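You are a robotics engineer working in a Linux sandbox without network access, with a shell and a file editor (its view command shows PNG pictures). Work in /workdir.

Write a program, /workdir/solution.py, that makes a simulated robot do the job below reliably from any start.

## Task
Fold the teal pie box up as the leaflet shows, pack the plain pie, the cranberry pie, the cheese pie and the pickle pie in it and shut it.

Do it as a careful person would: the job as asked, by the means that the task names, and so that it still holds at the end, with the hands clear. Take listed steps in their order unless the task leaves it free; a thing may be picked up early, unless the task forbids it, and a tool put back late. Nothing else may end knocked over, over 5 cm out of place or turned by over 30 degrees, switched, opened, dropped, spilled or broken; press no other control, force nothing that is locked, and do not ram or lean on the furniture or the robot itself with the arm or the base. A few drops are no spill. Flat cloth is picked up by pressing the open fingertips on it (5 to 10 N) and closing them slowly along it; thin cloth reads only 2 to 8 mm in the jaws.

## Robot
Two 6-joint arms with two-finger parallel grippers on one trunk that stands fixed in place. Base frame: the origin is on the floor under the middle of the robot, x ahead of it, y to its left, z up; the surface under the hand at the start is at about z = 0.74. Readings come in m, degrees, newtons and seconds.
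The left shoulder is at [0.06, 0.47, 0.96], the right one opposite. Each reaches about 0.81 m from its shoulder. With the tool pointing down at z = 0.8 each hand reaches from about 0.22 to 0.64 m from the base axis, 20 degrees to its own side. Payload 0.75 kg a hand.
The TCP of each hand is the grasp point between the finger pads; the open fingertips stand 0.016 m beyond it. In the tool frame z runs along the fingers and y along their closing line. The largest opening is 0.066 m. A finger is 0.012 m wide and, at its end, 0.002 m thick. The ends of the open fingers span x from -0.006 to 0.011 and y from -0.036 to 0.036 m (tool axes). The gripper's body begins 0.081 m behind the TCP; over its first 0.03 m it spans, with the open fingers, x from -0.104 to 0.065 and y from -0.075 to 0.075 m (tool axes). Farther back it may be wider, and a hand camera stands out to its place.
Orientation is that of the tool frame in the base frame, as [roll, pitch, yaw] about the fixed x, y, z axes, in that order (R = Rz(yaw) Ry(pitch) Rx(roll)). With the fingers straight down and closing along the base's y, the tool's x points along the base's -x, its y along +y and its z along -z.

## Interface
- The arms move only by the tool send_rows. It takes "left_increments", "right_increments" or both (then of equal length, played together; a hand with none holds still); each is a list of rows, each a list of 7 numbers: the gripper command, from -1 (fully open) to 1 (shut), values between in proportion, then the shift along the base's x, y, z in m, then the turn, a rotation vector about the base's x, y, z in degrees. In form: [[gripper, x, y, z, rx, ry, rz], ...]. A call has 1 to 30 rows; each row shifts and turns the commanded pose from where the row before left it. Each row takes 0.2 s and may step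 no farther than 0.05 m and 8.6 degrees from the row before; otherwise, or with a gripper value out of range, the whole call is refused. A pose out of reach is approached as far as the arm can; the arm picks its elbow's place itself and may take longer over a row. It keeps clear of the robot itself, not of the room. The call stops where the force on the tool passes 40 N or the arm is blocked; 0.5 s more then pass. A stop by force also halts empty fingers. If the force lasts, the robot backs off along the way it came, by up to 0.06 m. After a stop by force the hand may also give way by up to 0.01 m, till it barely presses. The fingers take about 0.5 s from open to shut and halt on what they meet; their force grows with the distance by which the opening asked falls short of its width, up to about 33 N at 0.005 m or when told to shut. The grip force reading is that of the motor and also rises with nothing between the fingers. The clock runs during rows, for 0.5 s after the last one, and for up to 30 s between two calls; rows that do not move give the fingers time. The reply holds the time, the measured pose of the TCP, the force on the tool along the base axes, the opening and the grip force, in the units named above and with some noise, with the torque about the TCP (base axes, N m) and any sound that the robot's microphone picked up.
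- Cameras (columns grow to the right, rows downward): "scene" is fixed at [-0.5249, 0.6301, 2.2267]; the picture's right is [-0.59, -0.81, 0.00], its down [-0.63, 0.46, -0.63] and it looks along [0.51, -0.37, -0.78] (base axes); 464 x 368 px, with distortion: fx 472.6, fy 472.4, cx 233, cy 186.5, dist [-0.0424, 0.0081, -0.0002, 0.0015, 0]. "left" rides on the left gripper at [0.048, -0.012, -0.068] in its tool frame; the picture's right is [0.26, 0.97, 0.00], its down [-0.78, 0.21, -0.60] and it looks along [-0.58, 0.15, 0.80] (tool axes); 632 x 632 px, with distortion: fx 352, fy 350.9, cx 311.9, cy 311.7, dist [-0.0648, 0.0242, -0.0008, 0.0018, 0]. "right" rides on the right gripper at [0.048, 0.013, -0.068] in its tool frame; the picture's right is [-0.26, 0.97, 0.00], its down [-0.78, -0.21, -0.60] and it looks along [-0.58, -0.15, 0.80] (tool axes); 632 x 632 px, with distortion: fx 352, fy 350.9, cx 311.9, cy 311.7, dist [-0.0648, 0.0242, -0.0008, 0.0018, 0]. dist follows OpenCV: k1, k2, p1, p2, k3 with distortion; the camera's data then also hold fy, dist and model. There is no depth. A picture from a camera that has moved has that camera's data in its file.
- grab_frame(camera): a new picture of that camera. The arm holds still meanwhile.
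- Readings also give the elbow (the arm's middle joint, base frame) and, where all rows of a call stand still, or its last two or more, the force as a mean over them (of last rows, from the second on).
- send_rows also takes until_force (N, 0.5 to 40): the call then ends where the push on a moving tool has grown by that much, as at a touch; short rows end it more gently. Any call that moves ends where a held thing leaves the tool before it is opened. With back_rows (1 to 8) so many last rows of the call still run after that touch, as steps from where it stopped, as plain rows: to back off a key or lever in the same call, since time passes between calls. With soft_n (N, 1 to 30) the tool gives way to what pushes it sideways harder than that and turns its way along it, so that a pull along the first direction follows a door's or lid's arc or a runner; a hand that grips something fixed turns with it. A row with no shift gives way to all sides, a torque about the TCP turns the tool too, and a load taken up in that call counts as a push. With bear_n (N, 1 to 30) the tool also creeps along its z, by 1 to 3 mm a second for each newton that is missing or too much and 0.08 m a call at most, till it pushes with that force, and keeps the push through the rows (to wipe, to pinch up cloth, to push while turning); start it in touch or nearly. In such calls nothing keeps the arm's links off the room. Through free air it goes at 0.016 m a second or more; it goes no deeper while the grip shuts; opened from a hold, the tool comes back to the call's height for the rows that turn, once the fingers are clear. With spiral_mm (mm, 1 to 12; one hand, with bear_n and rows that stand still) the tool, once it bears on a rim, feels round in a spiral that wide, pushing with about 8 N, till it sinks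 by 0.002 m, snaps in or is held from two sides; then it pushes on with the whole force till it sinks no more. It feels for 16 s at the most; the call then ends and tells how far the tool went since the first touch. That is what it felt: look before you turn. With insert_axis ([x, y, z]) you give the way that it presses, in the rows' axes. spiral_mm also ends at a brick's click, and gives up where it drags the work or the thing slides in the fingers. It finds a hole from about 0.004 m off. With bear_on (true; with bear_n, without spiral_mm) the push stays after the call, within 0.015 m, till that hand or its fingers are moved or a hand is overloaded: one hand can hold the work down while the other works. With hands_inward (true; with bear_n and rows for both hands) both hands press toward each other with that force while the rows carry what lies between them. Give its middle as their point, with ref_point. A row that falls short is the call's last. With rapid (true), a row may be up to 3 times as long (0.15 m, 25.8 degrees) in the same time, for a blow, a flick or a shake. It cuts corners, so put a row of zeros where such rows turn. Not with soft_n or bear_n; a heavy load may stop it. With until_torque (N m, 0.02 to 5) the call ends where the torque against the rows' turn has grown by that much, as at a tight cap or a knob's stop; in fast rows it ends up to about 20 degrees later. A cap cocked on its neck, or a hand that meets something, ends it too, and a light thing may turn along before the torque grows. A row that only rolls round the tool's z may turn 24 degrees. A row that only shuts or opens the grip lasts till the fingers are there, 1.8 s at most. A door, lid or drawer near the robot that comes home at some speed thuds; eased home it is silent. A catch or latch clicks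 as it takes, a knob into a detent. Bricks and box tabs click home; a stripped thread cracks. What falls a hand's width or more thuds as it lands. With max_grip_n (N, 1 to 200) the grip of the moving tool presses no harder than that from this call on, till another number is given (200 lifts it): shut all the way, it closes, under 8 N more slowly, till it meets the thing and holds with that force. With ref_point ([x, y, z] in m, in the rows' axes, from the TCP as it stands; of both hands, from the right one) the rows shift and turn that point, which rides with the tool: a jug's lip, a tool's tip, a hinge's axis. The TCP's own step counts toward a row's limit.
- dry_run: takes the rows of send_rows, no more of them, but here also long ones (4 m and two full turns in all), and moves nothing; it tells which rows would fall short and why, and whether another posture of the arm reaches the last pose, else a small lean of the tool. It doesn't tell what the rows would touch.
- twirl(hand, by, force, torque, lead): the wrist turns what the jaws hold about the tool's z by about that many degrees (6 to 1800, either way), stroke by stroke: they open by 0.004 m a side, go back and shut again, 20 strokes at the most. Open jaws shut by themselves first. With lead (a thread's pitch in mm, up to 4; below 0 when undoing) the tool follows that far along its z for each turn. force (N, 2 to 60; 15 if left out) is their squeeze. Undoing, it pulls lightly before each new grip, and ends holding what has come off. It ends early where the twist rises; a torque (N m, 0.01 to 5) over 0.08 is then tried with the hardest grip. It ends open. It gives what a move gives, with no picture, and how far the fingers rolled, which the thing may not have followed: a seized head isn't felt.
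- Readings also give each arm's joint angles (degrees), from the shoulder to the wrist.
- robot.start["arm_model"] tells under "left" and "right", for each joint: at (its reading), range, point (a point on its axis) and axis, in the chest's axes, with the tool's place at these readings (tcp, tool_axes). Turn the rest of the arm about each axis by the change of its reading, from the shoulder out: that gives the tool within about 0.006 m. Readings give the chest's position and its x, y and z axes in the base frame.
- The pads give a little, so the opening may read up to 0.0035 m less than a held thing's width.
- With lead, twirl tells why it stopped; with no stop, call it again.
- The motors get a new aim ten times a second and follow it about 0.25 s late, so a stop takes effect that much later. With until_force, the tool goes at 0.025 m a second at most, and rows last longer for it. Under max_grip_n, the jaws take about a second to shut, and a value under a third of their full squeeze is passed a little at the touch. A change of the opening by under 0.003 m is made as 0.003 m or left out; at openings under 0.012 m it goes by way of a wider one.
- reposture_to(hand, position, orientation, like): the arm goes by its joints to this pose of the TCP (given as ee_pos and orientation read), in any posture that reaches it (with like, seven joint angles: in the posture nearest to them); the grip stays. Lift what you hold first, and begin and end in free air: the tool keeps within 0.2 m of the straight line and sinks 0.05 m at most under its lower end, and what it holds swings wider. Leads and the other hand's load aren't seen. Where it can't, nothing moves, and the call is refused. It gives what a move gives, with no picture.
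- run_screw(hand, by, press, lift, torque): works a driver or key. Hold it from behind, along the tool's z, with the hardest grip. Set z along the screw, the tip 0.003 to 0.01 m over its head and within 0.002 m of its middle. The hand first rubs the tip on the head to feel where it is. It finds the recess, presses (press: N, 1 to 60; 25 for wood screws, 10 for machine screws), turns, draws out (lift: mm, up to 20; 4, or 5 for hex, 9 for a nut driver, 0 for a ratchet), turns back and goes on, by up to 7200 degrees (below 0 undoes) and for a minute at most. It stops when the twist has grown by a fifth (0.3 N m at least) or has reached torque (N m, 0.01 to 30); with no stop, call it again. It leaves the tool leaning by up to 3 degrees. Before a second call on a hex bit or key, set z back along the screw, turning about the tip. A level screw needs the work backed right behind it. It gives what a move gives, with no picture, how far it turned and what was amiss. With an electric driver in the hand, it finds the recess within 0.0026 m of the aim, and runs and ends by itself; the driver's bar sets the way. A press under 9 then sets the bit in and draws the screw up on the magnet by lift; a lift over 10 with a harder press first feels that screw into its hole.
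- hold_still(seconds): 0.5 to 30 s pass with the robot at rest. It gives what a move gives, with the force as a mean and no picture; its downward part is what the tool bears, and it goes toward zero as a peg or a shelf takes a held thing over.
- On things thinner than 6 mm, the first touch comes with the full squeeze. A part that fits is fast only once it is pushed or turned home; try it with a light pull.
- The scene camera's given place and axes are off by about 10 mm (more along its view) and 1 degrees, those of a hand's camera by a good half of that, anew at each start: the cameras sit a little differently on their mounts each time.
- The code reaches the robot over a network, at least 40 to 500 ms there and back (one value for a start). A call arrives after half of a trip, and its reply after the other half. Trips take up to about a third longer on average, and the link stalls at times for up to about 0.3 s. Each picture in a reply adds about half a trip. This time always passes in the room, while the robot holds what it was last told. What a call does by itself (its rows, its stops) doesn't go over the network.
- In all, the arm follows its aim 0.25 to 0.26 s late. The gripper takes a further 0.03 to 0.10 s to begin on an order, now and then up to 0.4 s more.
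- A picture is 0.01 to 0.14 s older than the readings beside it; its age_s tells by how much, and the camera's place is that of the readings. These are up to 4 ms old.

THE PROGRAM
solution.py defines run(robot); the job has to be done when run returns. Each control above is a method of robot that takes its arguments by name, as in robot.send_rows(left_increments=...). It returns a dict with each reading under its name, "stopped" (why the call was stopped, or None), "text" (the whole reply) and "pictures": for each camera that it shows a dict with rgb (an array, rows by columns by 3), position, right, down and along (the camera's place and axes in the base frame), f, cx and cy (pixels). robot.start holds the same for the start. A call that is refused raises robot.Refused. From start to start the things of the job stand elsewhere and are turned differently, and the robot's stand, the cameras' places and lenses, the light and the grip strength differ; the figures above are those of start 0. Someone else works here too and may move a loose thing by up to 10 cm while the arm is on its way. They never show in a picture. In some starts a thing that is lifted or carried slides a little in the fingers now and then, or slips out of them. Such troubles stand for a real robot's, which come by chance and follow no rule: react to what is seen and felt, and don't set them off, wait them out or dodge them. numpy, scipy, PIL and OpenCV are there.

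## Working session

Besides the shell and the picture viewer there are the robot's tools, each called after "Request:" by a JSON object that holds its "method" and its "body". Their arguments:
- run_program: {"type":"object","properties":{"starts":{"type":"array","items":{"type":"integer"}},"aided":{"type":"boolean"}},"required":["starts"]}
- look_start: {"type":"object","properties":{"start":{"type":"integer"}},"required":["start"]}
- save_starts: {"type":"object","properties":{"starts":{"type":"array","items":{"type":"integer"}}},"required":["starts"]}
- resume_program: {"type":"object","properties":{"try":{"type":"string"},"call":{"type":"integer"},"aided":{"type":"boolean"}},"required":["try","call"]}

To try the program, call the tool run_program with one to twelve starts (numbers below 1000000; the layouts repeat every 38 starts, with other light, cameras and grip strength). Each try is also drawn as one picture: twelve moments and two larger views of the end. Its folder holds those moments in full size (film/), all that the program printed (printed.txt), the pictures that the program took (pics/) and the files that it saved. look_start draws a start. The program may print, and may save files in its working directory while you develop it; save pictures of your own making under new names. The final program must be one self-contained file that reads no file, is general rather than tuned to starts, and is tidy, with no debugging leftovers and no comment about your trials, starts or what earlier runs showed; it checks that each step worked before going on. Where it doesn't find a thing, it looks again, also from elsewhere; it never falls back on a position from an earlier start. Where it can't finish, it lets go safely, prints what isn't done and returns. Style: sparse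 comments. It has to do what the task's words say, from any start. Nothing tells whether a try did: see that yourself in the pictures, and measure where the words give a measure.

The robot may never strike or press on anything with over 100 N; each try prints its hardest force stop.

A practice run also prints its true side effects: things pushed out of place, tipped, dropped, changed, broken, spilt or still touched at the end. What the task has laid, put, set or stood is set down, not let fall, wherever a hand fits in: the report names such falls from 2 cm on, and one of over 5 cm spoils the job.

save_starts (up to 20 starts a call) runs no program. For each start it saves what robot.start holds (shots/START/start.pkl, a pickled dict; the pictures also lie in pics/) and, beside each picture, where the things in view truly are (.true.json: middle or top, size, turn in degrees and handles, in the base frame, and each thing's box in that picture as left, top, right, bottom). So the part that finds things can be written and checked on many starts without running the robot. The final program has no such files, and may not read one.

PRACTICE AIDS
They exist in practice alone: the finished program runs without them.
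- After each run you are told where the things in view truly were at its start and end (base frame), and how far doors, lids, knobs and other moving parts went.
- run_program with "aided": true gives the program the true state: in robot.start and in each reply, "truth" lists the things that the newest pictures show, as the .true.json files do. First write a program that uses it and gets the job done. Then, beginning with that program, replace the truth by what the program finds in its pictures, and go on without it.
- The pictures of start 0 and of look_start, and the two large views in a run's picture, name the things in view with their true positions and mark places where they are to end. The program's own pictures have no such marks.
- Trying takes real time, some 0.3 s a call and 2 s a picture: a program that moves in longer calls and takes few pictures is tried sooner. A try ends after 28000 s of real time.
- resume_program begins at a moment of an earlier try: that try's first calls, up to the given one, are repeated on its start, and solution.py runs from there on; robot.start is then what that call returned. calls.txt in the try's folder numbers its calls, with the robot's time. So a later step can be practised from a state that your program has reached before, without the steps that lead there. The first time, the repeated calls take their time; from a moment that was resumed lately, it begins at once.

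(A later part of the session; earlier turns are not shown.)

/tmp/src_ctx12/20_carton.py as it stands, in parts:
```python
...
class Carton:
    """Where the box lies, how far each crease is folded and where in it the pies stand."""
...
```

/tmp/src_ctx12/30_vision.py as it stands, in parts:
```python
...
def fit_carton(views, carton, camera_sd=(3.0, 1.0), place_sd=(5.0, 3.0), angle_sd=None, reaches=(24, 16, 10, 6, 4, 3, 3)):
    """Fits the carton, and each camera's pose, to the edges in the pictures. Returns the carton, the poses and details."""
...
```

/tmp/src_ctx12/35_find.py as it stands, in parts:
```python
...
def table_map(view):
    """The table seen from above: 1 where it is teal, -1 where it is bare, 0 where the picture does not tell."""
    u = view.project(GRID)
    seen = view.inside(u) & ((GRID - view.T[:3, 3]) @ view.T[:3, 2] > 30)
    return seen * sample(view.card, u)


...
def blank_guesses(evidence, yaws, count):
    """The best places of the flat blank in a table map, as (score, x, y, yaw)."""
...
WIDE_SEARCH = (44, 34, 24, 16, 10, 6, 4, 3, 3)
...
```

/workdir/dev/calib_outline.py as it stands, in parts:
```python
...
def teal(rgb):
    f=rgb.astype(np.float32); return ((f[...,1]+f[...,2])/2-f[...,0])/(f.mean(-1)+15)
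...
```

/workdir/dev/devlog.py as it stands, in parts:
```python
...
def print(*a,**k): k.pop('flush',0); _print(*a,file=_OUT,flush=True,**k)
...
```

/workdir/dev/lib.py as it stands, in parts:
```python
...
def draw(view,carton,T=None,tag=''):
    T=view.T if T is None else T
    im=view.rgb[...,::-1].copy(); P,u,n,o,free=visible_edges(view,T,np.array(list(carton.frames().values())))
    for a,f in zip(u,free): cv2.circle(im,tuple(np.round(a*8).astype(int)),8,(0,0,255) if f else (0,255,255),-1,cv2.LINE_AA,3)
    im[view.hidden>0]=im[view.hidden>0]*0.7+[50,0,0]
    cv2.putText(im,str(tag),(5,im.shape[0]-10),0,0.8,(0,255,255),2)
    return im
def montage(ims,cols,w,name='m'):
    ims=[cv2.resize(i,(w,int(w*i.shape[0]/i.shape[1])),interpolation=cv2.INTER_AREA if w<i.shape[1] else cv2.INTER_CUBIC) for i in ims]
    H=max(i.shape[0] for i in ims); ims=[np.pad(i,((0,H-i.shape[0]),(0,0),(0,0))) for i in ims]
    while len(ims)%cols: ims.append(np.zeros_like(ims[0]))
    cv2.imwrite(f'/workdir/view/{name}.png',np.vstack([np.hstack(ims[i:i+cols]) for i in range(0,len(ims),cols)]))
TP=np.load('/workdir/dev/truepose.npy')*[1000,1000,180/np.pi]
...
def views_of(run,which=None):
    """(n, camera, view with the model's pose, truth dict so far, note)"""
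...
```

```bash
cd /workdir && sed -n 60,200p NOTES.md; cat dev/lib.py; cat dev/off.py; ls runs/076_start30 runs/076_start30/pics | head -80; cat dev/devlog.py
```

```text
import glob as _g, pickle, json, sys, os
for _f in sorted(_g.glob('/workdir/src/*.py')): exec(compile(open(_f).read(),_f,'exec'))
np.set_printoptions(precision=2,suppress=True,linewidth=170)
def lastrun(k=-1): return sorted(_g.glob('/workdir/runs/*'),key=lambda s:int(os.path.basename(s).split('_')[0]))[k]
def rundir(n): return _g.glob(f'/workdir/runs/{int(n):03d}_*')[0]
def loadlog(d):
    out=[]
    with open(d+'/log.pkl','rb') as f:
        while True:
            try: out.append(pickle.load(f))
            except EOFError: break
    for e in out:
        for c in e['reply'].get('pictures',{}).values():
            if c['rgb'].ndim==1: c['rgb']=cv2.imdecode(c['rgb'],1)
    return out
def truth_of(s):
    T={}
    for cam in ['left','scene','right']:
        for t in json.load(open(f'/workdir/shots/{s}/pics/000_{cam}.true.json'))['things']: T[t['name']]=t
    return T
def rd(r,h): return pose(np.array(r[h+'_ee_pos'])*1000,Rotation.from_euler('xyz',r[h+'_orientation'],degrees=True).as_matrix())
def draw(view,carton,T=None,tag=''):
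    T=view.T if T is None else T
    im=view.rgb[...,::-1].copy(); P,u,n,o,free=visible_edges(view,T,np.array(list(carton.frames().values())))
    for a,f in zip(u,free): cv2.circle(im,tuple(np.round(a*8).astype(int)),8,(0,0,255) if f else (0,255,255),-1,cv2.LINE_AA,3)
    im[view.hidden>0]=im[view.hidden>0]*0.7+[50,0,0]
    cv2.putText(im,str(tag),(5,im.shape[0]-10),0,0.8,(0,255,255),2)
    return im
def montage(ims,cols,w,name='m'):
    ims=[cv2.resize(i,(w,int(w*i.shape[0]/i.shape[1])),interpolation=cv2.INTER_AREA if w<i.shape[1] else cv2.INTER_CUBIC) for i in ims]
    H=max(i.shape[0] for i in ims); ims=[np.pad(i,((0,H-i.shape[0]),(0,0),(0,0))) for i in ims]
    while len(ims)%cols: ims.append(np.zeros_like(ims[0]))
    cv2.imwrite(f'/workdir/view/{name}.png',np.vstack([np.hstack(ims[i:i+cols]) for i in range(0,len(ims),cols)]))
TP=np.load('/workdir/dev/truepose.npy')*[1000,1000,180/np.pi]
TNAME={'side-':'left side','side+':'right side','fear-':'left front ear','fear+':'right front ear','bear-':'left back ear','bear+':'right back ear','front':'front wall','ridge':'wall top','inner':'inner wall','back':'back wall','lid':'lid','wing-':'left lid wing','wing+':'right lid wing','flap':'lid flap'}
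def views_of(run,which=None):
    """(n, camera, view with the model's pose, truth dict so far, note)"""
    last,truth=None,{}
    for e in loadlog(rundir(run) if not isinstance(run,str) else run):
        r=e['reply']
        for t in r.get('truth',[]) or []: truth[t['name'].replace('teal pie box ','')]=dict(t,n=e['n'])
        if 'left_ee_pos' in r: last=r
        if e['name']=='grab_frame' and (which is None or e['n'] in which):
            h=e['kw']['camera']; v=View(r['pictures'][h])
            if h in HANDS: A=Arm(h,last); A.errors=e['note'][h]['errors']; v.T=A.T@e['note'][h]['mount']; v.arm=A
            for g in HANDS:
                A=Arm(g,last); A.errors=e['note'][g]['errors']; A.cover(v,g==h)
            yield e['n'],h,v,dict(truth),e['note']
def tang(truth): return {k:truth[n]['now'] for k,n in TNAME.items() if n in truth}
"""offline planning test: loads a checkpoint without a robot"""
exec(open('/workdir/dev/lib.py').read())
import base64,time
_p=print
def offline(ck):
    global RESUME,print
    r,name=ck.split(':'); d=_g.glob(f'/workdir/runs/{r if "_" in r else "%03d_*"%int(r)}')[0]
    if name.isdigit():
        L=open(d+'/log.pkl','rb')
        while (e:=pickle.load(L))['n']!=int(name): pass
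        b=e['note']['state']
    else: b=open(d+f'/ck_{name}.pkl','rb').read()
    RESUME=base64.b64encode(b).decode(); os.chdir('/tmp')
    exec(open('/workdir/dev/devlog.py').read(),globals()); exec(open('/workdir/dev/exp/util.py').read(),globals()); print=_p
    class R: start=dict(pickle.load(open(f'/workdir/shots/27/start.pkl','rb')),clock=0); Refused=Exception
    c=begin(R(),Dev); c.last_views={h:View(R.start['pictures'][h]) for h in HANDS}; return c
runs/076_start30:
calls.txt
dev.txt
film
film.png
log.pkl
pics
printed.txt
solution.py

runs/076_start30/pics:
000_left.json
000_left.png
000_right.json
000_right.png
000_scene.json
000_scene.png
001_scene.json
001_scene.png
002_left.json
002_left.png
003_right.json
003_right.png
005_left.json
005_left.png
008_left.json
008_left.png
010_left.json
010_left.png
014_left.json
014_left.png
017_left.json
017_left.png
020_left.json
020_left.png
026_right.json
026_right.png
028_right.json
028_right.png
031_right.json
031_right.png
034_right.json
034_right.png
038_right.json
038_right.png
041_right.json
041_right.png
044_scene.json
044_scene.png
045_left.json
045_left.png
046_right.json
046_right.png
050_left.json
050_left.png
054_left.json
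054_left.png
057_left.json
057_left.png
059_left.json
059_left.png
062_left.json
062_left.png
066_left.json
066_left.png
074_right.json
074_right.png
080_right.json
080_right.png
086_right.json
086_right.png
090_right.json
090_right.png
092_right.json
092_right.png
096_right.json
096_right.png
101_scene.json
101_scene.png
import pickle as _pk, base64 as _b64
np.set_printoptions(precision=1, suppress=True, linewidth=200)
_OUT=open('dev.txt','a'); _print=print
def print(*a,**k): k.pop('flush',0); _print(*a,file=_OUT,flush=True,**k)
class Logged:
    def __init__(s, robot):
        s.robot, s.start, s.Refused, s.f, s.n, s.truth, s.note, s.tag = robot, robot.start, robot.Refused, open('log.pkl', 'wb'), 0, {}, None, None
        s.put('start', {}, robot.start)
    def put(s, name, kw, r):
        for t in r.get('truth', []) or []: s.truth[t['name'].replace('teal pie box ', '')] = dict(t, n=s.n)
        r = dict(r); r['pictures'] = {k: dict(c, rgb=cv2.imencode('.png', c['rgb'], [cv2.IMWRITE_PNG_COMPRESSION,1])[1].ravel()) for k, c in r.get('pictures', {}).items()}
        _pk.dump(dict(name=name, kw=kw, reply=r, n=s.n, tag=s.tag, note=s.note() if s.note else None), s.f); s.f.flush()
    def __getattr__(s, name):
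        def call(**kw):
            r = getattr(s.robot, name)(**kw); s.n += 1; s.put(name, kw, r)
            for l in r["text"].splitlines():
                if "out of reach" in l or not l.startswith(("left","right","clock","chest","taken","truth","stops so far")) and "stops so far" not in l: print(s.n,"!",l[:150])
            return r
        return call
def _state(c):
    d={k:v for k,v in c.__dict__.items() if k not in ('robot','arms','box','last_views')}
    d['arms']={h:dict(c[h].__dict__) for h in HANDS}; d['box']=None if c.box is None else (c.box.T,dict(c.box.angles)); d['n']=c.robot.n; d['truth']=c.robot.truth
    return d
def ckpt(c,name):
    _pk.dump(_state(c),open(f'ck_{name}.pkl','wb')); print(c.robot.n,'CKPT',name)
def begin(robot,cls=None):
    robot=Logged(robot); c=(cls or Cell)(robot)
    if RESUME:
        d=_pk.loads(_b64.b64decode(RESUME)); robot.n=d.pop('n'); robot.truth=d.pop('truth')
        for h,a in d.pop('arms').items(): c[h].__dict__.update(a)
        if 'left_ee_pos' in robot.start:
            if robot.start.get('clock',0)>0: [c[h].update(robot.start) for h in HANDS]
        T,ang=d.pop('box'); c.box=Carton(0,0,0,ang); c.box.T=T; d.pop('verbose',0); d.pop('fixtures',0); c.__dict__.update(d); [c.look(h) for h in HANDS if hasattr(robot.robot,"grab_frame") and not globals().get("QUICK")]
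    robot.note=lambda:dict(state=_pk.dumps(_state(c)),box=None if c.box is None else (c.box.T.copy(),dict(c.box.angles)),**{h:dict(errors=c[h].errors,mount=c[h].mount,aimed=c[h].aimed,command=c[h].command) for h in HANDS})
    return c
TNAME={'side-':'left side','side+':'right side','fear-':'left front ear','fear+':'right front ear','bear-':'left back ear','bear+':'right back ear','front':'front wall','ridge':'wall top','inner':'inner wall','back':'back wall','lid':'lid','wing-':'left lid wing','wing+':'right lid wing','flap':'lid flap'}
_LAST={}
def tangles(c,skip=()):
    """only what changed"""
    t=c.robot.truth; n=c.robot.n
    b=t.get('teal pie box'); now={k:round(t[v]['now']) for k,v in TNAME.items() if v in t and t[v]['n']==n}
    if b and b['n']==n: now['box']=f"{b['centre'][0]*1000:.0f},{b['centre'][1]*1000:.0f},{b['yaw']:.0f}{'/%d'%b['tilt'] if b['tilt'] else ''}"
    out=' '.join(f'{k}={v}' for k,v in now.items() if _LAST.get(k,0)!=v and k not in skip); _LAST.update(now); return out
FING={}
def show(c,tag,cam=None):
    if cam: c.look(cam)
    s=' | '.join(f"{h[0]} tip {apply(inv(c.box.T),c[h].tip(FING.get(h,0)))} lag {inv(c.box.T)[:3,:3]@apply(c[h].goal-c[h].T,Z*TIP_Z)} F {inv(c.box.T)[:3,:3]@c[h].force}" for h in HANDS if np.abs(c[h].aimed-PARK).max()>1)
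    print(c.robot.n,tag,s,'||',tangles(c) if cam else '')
```

```bash
cd /workdir && cat src/10_geometry.py src/20_carton.py src/30_vision.py
```

```text
"""Folds the teal pie box, packs the four pies and shuts the lid.

Lengths are in mm and angles in degrees unless a name says otherwise. Poses are 4x4 matrices.
The box frame has its origin on the table under the middle of the floor panel and y towards the lid.
"""
import copy
import re
from collections import namedtuple
from itertools import islice, product

import cv2
import numpy as np
from scipy.ndimage import map_coordinates
from scipy.optimize import linear_sum_assignment
from scipy.spatial.transform import Rotation

TABLE = 740.0
HANDS = ("left", "right")
X, Y, Z = np.eye(3)


class Trouble(Exception):
    """A step did not work and could not be mended."""


class Astray(Trouble):
    """A move was cut short, or things are not as expected: the step has to be begun anew."""


def vec(*a):
    return np.array(a, float)


def unit(v):
    v = np.asarray(v, float)
    return v / (np.linalg.norm(v, axis=-1, keepdims=True) + 1e-12)


def sin(a):
    return np.sin(np.radians(a))


def cos(a):
    return np.cos(np.radians(a))


def atan(y, x):
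    return np.degrees(np.arctan2(y, x))


def lattice(*axes):
    return np.stack(np.meshgrid(*axes, indexing="ij"), -1).reshape(-1, len(axes))


def wrap(a):
    return (a + 180.0) % 360.0 - 180.0


def rot(v):
    return cv2.Rodrigues(np.radians(np.asarray(v, float)))[0]


def rotvec(R):
    return Rotation.from_matrix(R[:3, :3]).as_rotvec(degrees=True)


def pose(p=(0, 0, 0), R=np.eye(3)):
    T = np.eye(4)
    T[:3, :3], T[:3, 3] = R, p
    return T


def inv(T):
    return pose(-T[:3, :3].T @ T[:3, 3], T[:3, :3].T)


def apply(T, p):
    return np.asarray(p, float) @ T[:3, :3].T + T[:3, 3]


def about(point, v):
    R = rot(v)
    return pose(point - R @ point, R)


def nudge(d):
    return pose(d[:3], rot(d[3:]))


def blend(A, B, t):
    return pose(A[:3, 3] * (1 - t) + B[:3, 3] * t, rot(rotvec(B[:3, :3] @ A[:3, :3].T) * t) @ A[:3, :3])


def aim(along, x_hint):
    """The tool orientation whose fingers point along a direction, with its x as near as can be to x_hint."""
    z = unit(along)
    y = unit(np.cross(z, x_hint))
    return np.stack([np.cross(y, z), y, z], 1)


def slant(heading, tilt):
    return vec(sin(tilt) * cos(heading), sin(tilt) * sin(heading), -cos(tilt))


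# ---------------------------------------------------------------- arm kinematics

SHOULDER = {"left": vec(60, 470, 960), "right": vec(60, -470, 960)}
JOINT_SIGN = {"left": vec(-1, 1, 1, -1, 1, -1), "right": np.ones(6)}
JOINT_LOW, JOINT_HIGH = vec(-175, -104, 2, -175, -105, -175), vec(175, 70, 178, 175, 126, 175)
JOINT_AXES = (Z, Y, Y, Z, Y, Z)
LINKS = (vec(0, 0, 0), vec(0, 0, 0), vec(59.55, 0, 300), vec(0, 0, 200), vec(0, 0, 100), vec(0, 0, 104.7))
FLANGE_TO_TCP = 95.0
UPPER_ARM, FOREARM, WRIST_TO_TCP = float(np.hypot(59.55, 300)), 300.0, 199.7


def chain(hand, q):
    """The frames of the six joints and of the TCP."""
    T, frames = pose(SHOULDER[hand]), []
    for link, axis, angle in zip(LINKS, JOINT_AXES, q):
        T = T @ pose(link, rot(axis * angle))
        frames.append(T)
    return frames + [T @ pose(Z * FLANGE_TO_TCP)]


def forward(hand, q):
    return chain(hand, q)[-1]


def jacobian(hand, q):
    """TCP shift (mm) and turn (rad) for each joint's turn (rad)."""
    frames = chain(hand, q)
    axes = np.array([T[:3, :3] @ a for T, a in zip(frames, JOINT_AXES)])
    arms = frames[-1][:3, 3] - np.array([T[:3, 3] for T in frames[:6]])
    return np.vstack([np.cross(axes, arms).T, axes.T])


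def inverse(hand, T, near=None):
    """Joint angles for a TCP pose, limits not applied; with near, the wrist posture closest to it."""
    w = T[:3, 3] - WRIST_TO_TCP * T[:3, 2] - SHOULDER[hand]
    d = min(np.linalg.norm(w), UPPER_ARM + FOREARM - 1e-6)
    bend = np.degrees(np.arccos(np.clip((d * d - UPPER_ARM ** 2 - FOREARM ** 2) / (2 * UPPER_ARM * FOREARM), -1, 1)))
    offset = atan(59.55, 300)
    q1 = atan(w[1], w[0])
    q2 = atan(np.hypot(w[0], w[1]), w[2]) - atan(FOREARM * sin(bend), UPPER_ARM + FOREARM * cos(bend)) - offset
    q3 = bend + offset
    W = (rot(Z * q1) @ rot(Y * (q2 + q3))).T @ T[:3, :3]
    q = vec(q1, q2, q3, atan(W[1, 2], W[0, 2]), atan(np.hypot(W[0, 2], W[1, 2]), W[2, 2]), atan(W[2, 1], -W[2, 0]))
    if near is None:
        return q
    options = [near + wrap(o - near) for o in (q, q * [1, 1, 1, 1, -1, 1] + [0, 0, 0, 180, 0, 180])]
    return min(options, key=lambda o: np.abs(o - near).sum())


def joint_margin(q):
    """Degrees left before a joint limit or the stretched elbow."""
    return min((q - JOINT_LOW).min(), (JOINT_HIGH - q).min(), q[2] - 24.0)
# ---------------------------------------------------------------- the carton

CARD = 2.7


def _mirrored(half):
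    return half + [(-x, y) for x, y in reversed(half)]


# name: parent, a point on the crease, the axis that folds it up, outline in the flat blank
PANELS = {
    "floor": (None, (0, 0), Z, _mirrored([(86.5, -91.5), (86.5, 91.5)])),
    "front": ("floor", (0, -91.6), -X, _mirrored([(88.3, -136.7), (88.3, -100), (86.5, -91.5)])),
    "ridge": ("front", (0, -136.7), -X, _mirrored([(84.1, -143.5), (84.4, -136.7)])),
    "inner": ("ridge", (0, -143.5), -X, _mirrored([(81.6, -185.3), (84.1, -143.5)])),
    "back": ("floor", (0, 91.5), X, _mirrored([(86.5, 91.5), (86.5, 136.4)])),
    "lid": ("back", (0, 136.4), X, _mirrored([(82.1, 136.4), (82.1, 309.6)])),
    "flap": ("lid", (0, 309.6), X, _mirrored([(77, 309.6), (65, 346.2)])),
}
SIGN = {1: "+", -1: "-"}
for _s, _n in SIGN.items():
    for _name, _parent, _pivot, _axis, _outline in (
        ("side", "floor", (86.5, 0), -_s * Y, [(86.5, -88.3), (131.85, -88.3), (131.85, 88.3), (86.5, 88.3)]),
        ("fear", "side" + _n, (110, -88.3), -X, [(90.5, -145.6), (120, -145.6), (130.1, -126), (130.1, -88.3), (90.5, -88.3)]),
        ("bear", "side" + _n, (110, 88.3), X, [(90.2, 88.3), (129.8, 88.3), (129.8, 121.5), (120, 141.8), (90.2, 141.8)]),
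        ("wing", "lid", (82.1, 223), -_s * Y,
         [(82.1, 143.5), (89, 145.3), (96, 149.6), (105, 159), (118.7, 183), (118.7, 290), (82.1, 303)]),
        ("tab", "inner", (48, -185.3), Z, [(31.5, -188.3), (64, -188.3), (65.5, -185.3), (30, -185.3)]),
    ):
        PANELS[_name + _n] = (_parent, (_s * _pivot[0], _pivot[1]), _axis, [(_s * x, y) for x, y in _outline][::_s])
NAMES = list(PANELS)
CREASES = [n for n in NAMES if n != "floor" and not n.startswith("tab")]
OUTLINES = [np.array(PANELS[n][3], float) for n in NAMES]


def _moves(crease, name):
    return name is not None and (name == crease or _moves(crease, PANELS[name][0]))


MOVED_BY = np.array([[_moves(c, n) for c in CREASES] for n in NAMES])


def _edge_samples(step=3.5):
    points, normals, owner = [], [], []
    for i, outline in enumerate(OUTLINES):
        for a, b in zip(outline, np.roll(outline, -1, 0)):
            length = np.linalg.norm(b - a)
            for t in np.linspace(2, length - 2, max(int(length / step), 1)) if length > 6 else ():
                points.append([*(a + (b - a) * t / length), 0])
                normals.append(vec(b[1] - a[1], a[0] - b[0], 0) / length)
                owner.append(i)
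    return np.array(points), np.array(normals), np.array(owner)


EDGE_POINTS, EDGE_NORMALS, EDGE_OWNER = _edge_samples()
EDGE_LINES = [np.c_[n := unit((np.roll(o, -1, 0) - o)[:, ::-1] * [1, -1]), -(n * o).sum(1)] for o in OUTLINES]
EDGE_CUT = ~np.any([((EDGE_POINTS + EDGE_NORMALS)[:, :2] @ k[:, :2].T + k[:, 2] < 0).all(1) for k in EDGE_LINES], 0)


class Carton:
    """Where the box lies, how far each crease is folded and where in it the pies stand."""

    def __init__(self, x, y, yaw, angles=None):
        self.T = pose((x, y, TABLE), rot(Z * yaw))
        self.angles = dict.fromkeys(CREASES, 0.0) | (angles or {})
        self.shape, self.cargo = None, ()

    def bent(self, angles=None):
        twin = Carton(0, 0, 0, self.angles | (angles or {}))
        twin.T, twin.cargo = self.T.copy(), self.cargo
        return twin

    def moved(self, T):
        twin = self.bent()
        twin.T = T
        return twin

    def holding(self, top):
        twin = self.bent()
        twin.cargo += (top,)
        return twin

    @property
    def yaw(self):
        return atan(self.T[1, 0], self.T[0, 0])

    def at(self, *p):
        return apply(self.T, vec(*p))

    def way(self, *v):
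        return self.T[:3, :3] @ vec(*v)

    def frames(self):
        """For each panel, the map from the flat blank's mid-plane to the room."""
        if self.shape is None:
            self.shape = {}
            for name, (parent, pivot, axis, _) in PANELS.items():
                self.shape[name] = pose(Z * CARD / 2) if parent is None else \
                    self.shape[parent] @ about(vec(*pivot, 0), axis * self.angles.get(name, 0.0))
        return {name: self.T @ T for name, T in self.shape.items()}

    def lying(self):
        """The panels that lie on the table."""
        return [name for (name, T), outline in zip(self.frames().items(), OUTLINES)
                if (outline @ T[2, :2] + T[2, 3]).max() < TABLE + 9]

    def outline(self):
        """Points along the edges of all panels."""
        F = np.array(list(self.frames().values()))[EDGE_OWNER[::3]]
        return np.einsum("nij,nj->ni", F[:, :3, :3], EDGE_POINTS[::3]) + F[:, :3, 3]

    def point(self, name, x, y, z=0.0):
        return apply(self.frames()[name], vec(x, y, z))


def first_hit(frames, origin, rays):
    """How far along each ray the nearest panel lies; inf for none."""
    best = np.full(len(rays), np.inf)
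    for T, lines in zip(frames, EDGE_LINES):
        o, d = (origin - T[:3, 3]) @ T[:3, :3], T[:3, :3].T @ rays.T
        t = (vec(CARD / 2, -CARD / 2)[:, None] - o[2]) / np.where(np.abs(d[2]) < 1e-9, 1e-9, d[2])
        inside = ((lines[:, :2] @ d[:2])[:, None] * t + (lines[:, :2] @ o[:2] + lines[:, 2])[:, None, None] < 0).all(0)
        best = np.minimum(best, np.where(inside & (t > 0), t, np.inf).min(0))
    return best
# ---------------------------------------------------------------- pictures

class View:
    """An undistorted picture with the camera's pose."""

    def __init__(self, picture):
        rgb = np.ascontiguousarray(picture["rgb"][..., :3])
        self.f, self.c = vec(picture["f"], picture.get("fy", picture["f"])), vec(picture["cx"], picture["cy"])
        K = np.array([[self.f[0], 0, self.c[0]], [0, self.f[1], self.c[1]], [0, 0, 1]])
        self.rgb = cv2.undistort(rgb, K, np.asarray(picture.get("dist", np.zeros(5)), float))
        axes = np.stack([picture["right"], picture["down"], picture["along"]], 1)
        self.T = pose(np.asarray(picture["position"]) * 1000, Rotation.from_matrix(axes).as_matrix())
        smooth = cv2.GaussianBlur(self.rgb.astype(np.float32), (0, 0), 0.7)
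        grey = smooth.mean(-1)
        plain = (grey > np.percentile(grey, 70)) & (np.ptp(smooth, axis=-1) < 0.25 * grey) & (grey < 250)
        if plain.sum() > 3000:
            white = np.median(smooth[plain], 0)
            smooth *= white.mean() / white
        self.colour = smooth
        self.grey = smooth.mean(-1)
        self.chroma = (smooth[..., 1] + smooth[..., 2]) / 2 - smooth[..., 0]
        self.teal = self.chroma / (self.grey + 12)
        self.hidden = np.zeros(self.grey.shape, np.uint8)
        bare = (self.teal < 0.15) & (self.grey > 0.45 * np.percentile(self.grey, 90))
        self.card = ((self.teal > 0.28) & (self.grey > 35)).astype(np.float32) - bare

    def hide(self, points, margin):
        """Marks what a convex thing covers."""
        points = points[(points - self.T[:3, 3]) @ self.T[:3, 2] > 8]
        if len(points) > 2:
            hull = cv2.convexHull(np.clip(self.project(points), -9000, 9000).astype(np.int32))
            cv2.fillPoly(self.hidden, [hull], 1)
            cv2.polylines(self.hidden, [hull], True, 1, 2 * margin)

    def project(self, P, T=None):
        p = apply(inv(self.T if T is None else T), P)
        return p[..., :2] / np.maximum(p[..., 2:], 1e-3) * self.f + self.c

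    def rays(self, u, T=None):
        u = np.asarray(u, float)
        d = np.concatenate([(u - self.c) / self.f, np.ones_like(u[..., :1])], -1)
        return unit(d @ (self.T if T is None else T)[:3, :3].T)

    def on_plane(self, u, z):
        d = self.rays(u)
        return self.T[:3, 3] + d * ((z - self.T[2, 3]) / d[..., 2:])

    def inside(self, u, margin=3):
        return ((u > margin) & (u < vec(*self.grey.shape[::-1]) - 1 - margin)).all(-1)


def sample(image, u):
    return map_coordinates(image, [u[..., 1], u[..., 0]], order=1, mode="nearest")


def visible_edges(view, T, frames, wanted=True):
    """The points at which a camera at T sees teal end: place, pixel, outward normal, panel and whether the teal stops there."""
    F = frames[EDGE_OWNER]
    P = np.einsum("nij,nj->ni", F[:, :3, :3], EDGE_POINTS) + F[:, :3, 3]
    out, up = np.einsum("nij,nj->ni", F[:, :3, :3], EDGE_NORMALS), F[:, :3, 2]
    u = view.project(P, T)
    keep = view.inside(u, 8) & ((P - T[:3, 3]) @ T[:3, 2] > 25) & wanted
    keep[keep] = sample(view.hidden, u[keep]) == 0
    P, out, up, owner, cut = (np.concatenate([a[keep], a[keep]]) for a in (P, out, up, EDGE_OWNER, EDGE_CUT))
    up[:len(up) // 2] *= -1
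    P = P + up * CARD / 2
    u, sight = view.project(P, T), unit(T[:3, 3] - P)
    n = unit(view.project(P + np.cross(up, out), T) - u)[:, ::-1] * [1, -1]
    width = ((view.project(P - up * CARD, T) - u) * n).sum(1)
    front = (sight * up).sum(1) > 0.05
    rim = cut & ((sight * out).sum(1) > 0) & (np.abs(width) > np.where(front, 1.8, 3.0))
    n *= np.sign(np.where(rim, width, ((view.project(P + out, T) - u) * n).sum(1)))[:, None]
    P, u, n, owner, rim = (a[front | rim] for a in (P, u, n, owner, rim))
    depth = np.linalg.norm(P - T[:3, 3], axis=1)
    near, far, own, within = first_hit(frames, T[:3, 3], view.rays(np.vstack([u + n * k for k in (2.5, 7, -1, -3.5)]), T)).reshape(4, -1)
    clear = (near > depth + 8) & (np.isinf(near) == np.isinf(far)) & (far > depth + 8)
    keep = (own > depth - 5) & np.isfinite(own + within) & (clear | rim & (near > depth - 3))
    return P[keep], u[keep], n[keep], owner[keep], (np.isinf(near) | rim)[keep]


def find_edges(view, u, n, free, reach):
    """How many pixels along its normal each edge really lies, and how far that is to be trusted."""
    k = np.arange(-reach - 3, reach + 3.01, 0.5)
    S = u[:, None] + n[:, None] * k[None, :, None]
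    chroma, teal, grey = sample(view.chroma, S), sample(view.teal, S), sample(view.grey, S)
    seen = view.inside(S, 4) & (sample(view.hidden, S) == 0)
    card_within = teal[:, 1:-11] > 0.25
    drop = (chroma[:, 4:-8] - chroma[:, 8:-4]) / (chroma[:, 1:-11].clip(0) + 12)
    outer = drop.clip(0, 0.7) * (card_within & (np.minimum(teal[:, 9:-3], teal[:, 12:]) < 0.55 * teal[:, 1:-11]))
    step = np.abs(grey[:, 7:-5] - grey[:, 5:-7]) / (grey[:, 6:-6] + 20)
    inner = 4 * step * (card_within & (teal[:, 11:-1] > 0.25))
    profile = np.where(free[:, None], chroma[:, 4:-8] - chroma[:, 8:-4], step)
    peak = (profile >= np.roll(profile, 1, 1)) & (profile >= np.roll(profile, -1, 1))
    score = np.where(free[:, None], outer, inner) * peak * seen[:, :-12] * seen[:, 12:] / (1 + (k[6:-6] / (reach + 2)) ** 2)
    i, j = np.arange(len(u)), score.argmax(1)
    found = (score[i, j] > 0.12) & (j > 0) & (j < score.shape[1] - 1)
    j = np.clip(j, 1, score.shape[1] - 2)
    a, b, c = (profile[i, j + d] for d in (-1, 0, 1))
    offset = k[6:-6][j] + 0.5 * np.clip(0.5 * (a - c) / np.minimum(a - 2 * b + c, -1e-6), -1, 1)
    return offset, found * np.where(free, 1.0, 0.2)


def fit_carton(views, carton, camera_sd=(3.0, 1.0), place_sd=(5.0, 3.0), angle_sd=None, reaches=(24, 16, 10, 6, 4, 3, 3)):
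    """Fits the carton, and each camera's pose, to the edges in the pictures. Returns the carton, the poses and details."""
    angle_sd = angle_sd or {}
    sd = np.r_[place_sd[0], place_sd[0], place_sd[1], [angle_sd.get(c, 0.05) for c in CREASES],
               np.tile(np.repeat(camera_sd, 3), len(views))]
    m = 3 + len(CREASES)
    x = np.zeros(len(sd))

    def state():
        c = carton.bent({name: carton.angles[name] + d for name, d in zip(CREASES, x[3:m])})
        c.T = pose(c.T[:3, 3] + [x[0], x[1], 0], rot(Z * x[2]) @ c.T[:3, :3])
        return c, [pose(v.T[:3, 3] + d[:3], rot(d[3:]) @ v.T[:3, :3]) for v, d in zip(views, x[m:].reshape(-1, 6))]

    for reach in reaches:
        now, cameras = state()
        by_name = now.frames()
        frames = np.array(list(by_name.values()))
        axes = np.array([by_name[c][:3, :3] @ PANELS[c][2] for c in CREASES])
        pivots = np.array([apply(by_name[c], vec(*PANELS[c][1], 0)) for c in CREASES])
        rows = []
        for i, (view, T) in enumerate(zip(views, cameras)):
            P, u, n, owner, free = visible_edges(view, T, frames)
            offset, weight = find_edges(view, u, n, free, reach)
            p = apply(inv(T), P)
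            g = n * view.f / p[:, 2:]
            g = np.c_[g, -(g * p[:, :2]).sum(1) / p[:, 2]] @ T[:3, :3].T
            J = np.zeros((len(P), len(x)))
            J[:, :2], J[:, 2] = g[:, :2], np.radians(np.cross(P - now.T[:3, 3], g)[:, 2])
            J[:, 3:m] = np.radians((np.cross(axes, P[:, None] - pivots) * g[:, None]).sum(-1)) * MOVED_BY[owner]
            J[:, m + 6 * i:m + 6 * i + 6] = -np.c_[g, np.radians(np.cross(P - T[:3, 3], g))]
            rows.append((J, offset, weight, owner, free))
        J, offset, weight, owner, free = (np.concatenate(a) for a in zip(*rows))
        dx, scale = np.zeros(len(x)), 0.25 * reach + 0.3
        for width in (3 * scale, 1.5 * scale, scale, scale):
            w = weight / (1 + ((offset - J @ dx) / width) ** 2) ** 2 / (2.5 * scale) ** 2
            H = J.T @ (J * w[:, None]) + np.diag(sd ** -2.0)
            dx = np.linalg.solve(H, J.T @ (w * offset) - x / sd ** 2)
        x += dx
    good = (weight > 0) & (np.abs(offset - J @ dx) < 1.5)
    cov = np.linalg.inv(H)
    now, cameras = state()
    return now, cameras, {
        "hits": int(good.sum()), "found": int((weight > 0).sum()), "sought": len(weight), "cov": cov,
        "share": good[free].sum() / max(free.sum(), 1), "free": int(free.sum()),
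        "crease_hits": dict(zip(CREASES, MOVED_BY[owner[good]].sum(0))),
        "angle_sd": dict(zip(CREASES, np.sqrt(np.diag(cov))[3:m])),
    }


def cover_score(view, T, frames):
    """The teal less the bare table that the panels would cover in a picture, in hundreds of pixels."""
    mask = np.zeros(view.card[::4, ::4].shape, np.uint8)
    for F, outline in zip(frames, OUTLINES):
        P = outline @ F[:3, :2].T + F[:3, 3]
        if ((P - T[:3, 3]) @ T[:3, 2]).min() > 10:
            cv2.fillPoly(mask, [np.round(view.project(P, T) * 4).astype(np.int32)], 1, shift=4)
    return view.card[::4, ::4][mask > view.hidden[::4, ::4]].sum() * 0.16


def likeness(views, cameras, carton, crease):
    """How well the panels that a crease carries match the pictures."""
    frames, score = np.array(list(carton.frames().values())), 0.0
    for view, T in zip(views, cameras):
        _, u, n, _, free = visible_edges(view, T, frames, MOVED_BY[EDGE_OWNER, CREASES.index(crease)])
        offset, weight = find_edges(view, u, n, free, 5)
        score += (weight * (1 - (offset / 7) ** 2)).sum() - 0.35 * free.sum() + 0.5 * cover_score(view, T, frames)
    return score


def guesses(now, crease, doubts, thorough):
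    """Angles to try for a crease; where it carries a parallel one that is in doubt too, pairs of angles."""
    (low, high), found = doubts[crease], []
    for child in doubts:
        if PANELS[child][0] == crease and PANELS[child][2] @ PANELS[crease][2] > 0.9:
            pairs = lattice(np.arange(low, high + 1, 9.0), np.arange(0, 200, 4.0)) if thorough and crease != "ridge" else \
                vec(now[crease], now[crease] + now[child]) + np.arange(-30, 31, 4.0)[:, None] * [1, 0]
            found += [{crease: a, child: both - a} for a, both in pairs
                      if low <= a <= high and doubts[child][0] <= both - a <= doubts[child][1]]
    return found + [{crease: a} for a in [now[crease], *np.arange(low, high + 1, 3.0)]]


def measure(views, carton, doubts):
    """Fits the carton after seeking the angle of each doubtful crease within its range. Returns the carton and details."""
    slack = {name: 4.0 if abs(angle) > 1 or name in doubts else 0.3 for name, angle in carton.angles.items()}
    fitted, cameras, _ = fit_carton(views, carton, (1.5, 0.4), (8.0, 4.0), slack | dict.fromkeys(doubts, 12.0), WIDE_SEARCH)
    fitted = fitted.bent({name: carton.angles[name] for name in doubts})
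    for thorough in (True, False):
        for crease in doubts:
            fitted = max(map(fitted.bent, guesses(fitted.angles, crease, doubts, thorough)),
                         key=lambda shape: likeness(views, cameras, shape, crease))
        fitted, cameras, info = fit_carton(views, fitted, (1.5, 0.4), (4.0, 2.0), slack, (10, 8, 6, 4, 3, 3))
    return fitted, info


def search_carton(views, carton):
    """The place within some 12 cm at which the carton's shape covers the most teal."""
    for step, turn, count in ((24.0, 12.0, 5), (7.0, 3.0, 2)):
        ks = np.arange(-count, count + 1)
        frames = np.array(list(carton.frames().values()))
        moves = [pose((x, y, 0)) @ about(carton.T[:3, 3], Z * yaw) for x, y, yaw in lattice(ks * step, ks * step, np.arange(-3, 4) * turn)]
        carton = carton.moved(max(moves, key=lambda M: sum(cover_score(v, v.T, M @ frames) for v in views)) @ carton.T)
    return carton
```

```bash
cd /workdir && cat > /tmp/s30.py <<'E'
exec(open('/workdir/dev/lib.py').read())
d='/workdir/runs/076_start30'
ims=[]
print(TP[30])
for n,h,v,tr,note in views_of(d):
    if h=='scene' or note['box'] is None: continue
    T,ang=note['box']; c=Carton(0,0,0,ang); c.T=T
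    v.hidden[:]=0
    v0=v
    g=blank_guesses(table_map(v), c.yaw+np.arange(-12,13,4.0),1)[0]
    carton,(Tc,),info=fit_carton([v],Carton(*g[1:]),(15.0,4.0),(0.01,0.01),reaches=WIDE_SEARCH)
    print(n,h,'box',T[:2,3],round(c.yaw),'guess',np.array(g),'hits',info['hits'],info['found'],info['sought'], 'teal med',np.median(v.teal[v.card>0]) if (v.card>0).any() else 0,(v.card>0).mean())
    ims.append(draw(v,carton,Tc,f'{n} {info["hits"]}/{info["found"]}'))
montage(ims,7,280)
E
python3 /tmp/s30.py
```

```text
[370.74   0.91 -28.8 ]
5 left box [372.44  24.36] -28 guess [4424.8   362.44   24.36  -28.  ] hits 286 289 368 teal med 0.5311738 0.31973541900336483
7 left box [372.44  24.36] -28 guess [3526.42  332.61   -7.84  -32.  ] hits 285 288 315 teal med 0.5348229 0.32182843294343855
9 left box [372.44  24.36] -28 guess [3879.25  352.61    7.16  -32.  ] hits 268 269 353 teal med 0.53820276 0.36858576349943917
12 left box [372.44  24.36] -28 guess [1955.89  362.44   29.36  -28.  ] hits 98 101 175 teal med 0.53748864 0.4433809685947765
14 left box [372.44  24.36] -28 guess [2874.05  397.44   24.36  -28.  ] hits 200 213 230 teal med 0.53568864 0.1961524595417401
16 left box [372.44  24.36] -28 guess [2205.21  377.44   29.36  -28.  ] hits 145 148 201 teal med 0.5380008 0.42368510655343694
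20 right box [372.44  24.36] -28 guess [4133.84  403.58    8.72  -40.  ] hits 239 254 435 teal med 0.5341618 0.3986866087165518
22 right box [372.44  24.36] -28 guess [4886.23  377.44   64.36  -28.  ] hits 101 131 372 teal med 0.5460177 0.3950914316615927
24 right box [372.44  24.36] -28 guess [2494.73  317.61  -32.84  -32.  ] hits 58 71 216 teal med 0.55263907 0.297080295625701
26 right box [372.44  24.36] -28 guess [2118.05  278.58  -21.28  -40.  ] hits 58 78 245 teal med 0.5435817 0.2726375981413235
29 right box [372.44  24.36] -28 guess [4268.6   342.98   15.28  -36.  ] hits 207 216 270 teal med 0.522149 0.3519918682903381
31 right box [372.44  24.36] -28 guess [4369.23  357.98    0.28  -36.  ] hits 229 248 275 teal med 0.5306115 0.27424240906905945
34 left box [372.44  24.36] -28 guess [1320.34  347.44    9.36  -28.  ] hits 86 88 105 teal med 0.53616697 0.06262768386476526
35 right box [372.44  24.36] -28 guess [ 324.98  257.64 -360.18  -20.  ] hits 0 0 25 teal med 0 0.0
38 left box [397.44  -0.64] -28 guess [2117.15  382.44   29.36  -28.  ] hits 149 153 199 teal med 0.5421784 0.3003825508732575
41 left box [397.44  -0.64] -28 guess [4142.51  347.61  -12.84  -32.  ] hits 226 231 333 teal med 0.53099537 0.4829704774875821
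43 left box [397.44  -0.64] -28 guess [4996.27  367.44   24.36  -28.  ] hits 331 333 404 teal med 0.52712643 0.42731533408107675
45 left box [397.44  -0.64] -28 guess [3610.98  367.44   19.36  -28.  ] hits 231 233 309 teal med 0.53470886 0.3951540217913796
47 left box [397.44  -0.64] -28 guess [4003.37  347.61   17.16  -32.  ] hits 301 303 351 teal med 0.53574276 0.2874138759814132
50 left box [397.44  -0.64] -28 guess [3694.76  402.44   19.36  -28.  ] hits 244 244 344 teal med 0.5361532 0.25080115366127226
56 right box [397.44  -0.64] -28 guess [4174.04  387.44   69.36  -28.  ] hits 91 123 342 teal med 0.53843945 0.3309215269988784
61 right box [397.44  -0.64] -28 guess [4483.1   407.61  167.16  -32.  ] hits 101 131 452 teal med 0.52732 0.21830936548630028
66 right box [397.44  -0.64] -28 guess [4587.08  352.98   25.28  -36.  ] hits 161 189 319 teal med 0.52510446 0.4376877703893607
69 right box [397.44  -0.64] -28 guess [1910.51  272.61   -7.84  -32.  ] hits 84 92 207 teal med 0.5385548 0.2787839488863964
71 right box [397.44  -0.64] -28 guess [2201.33  327.61   17.16  -32.  ] hits 111 123 199 teal med 0.54470503 0.3906650576830636
74 right box [397.44  -0.64] -28 guess [2959.88  387.95  -11.9   -16.  ] hits 21 29 264 teal med 0.5426953 0.3129281164877423
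```

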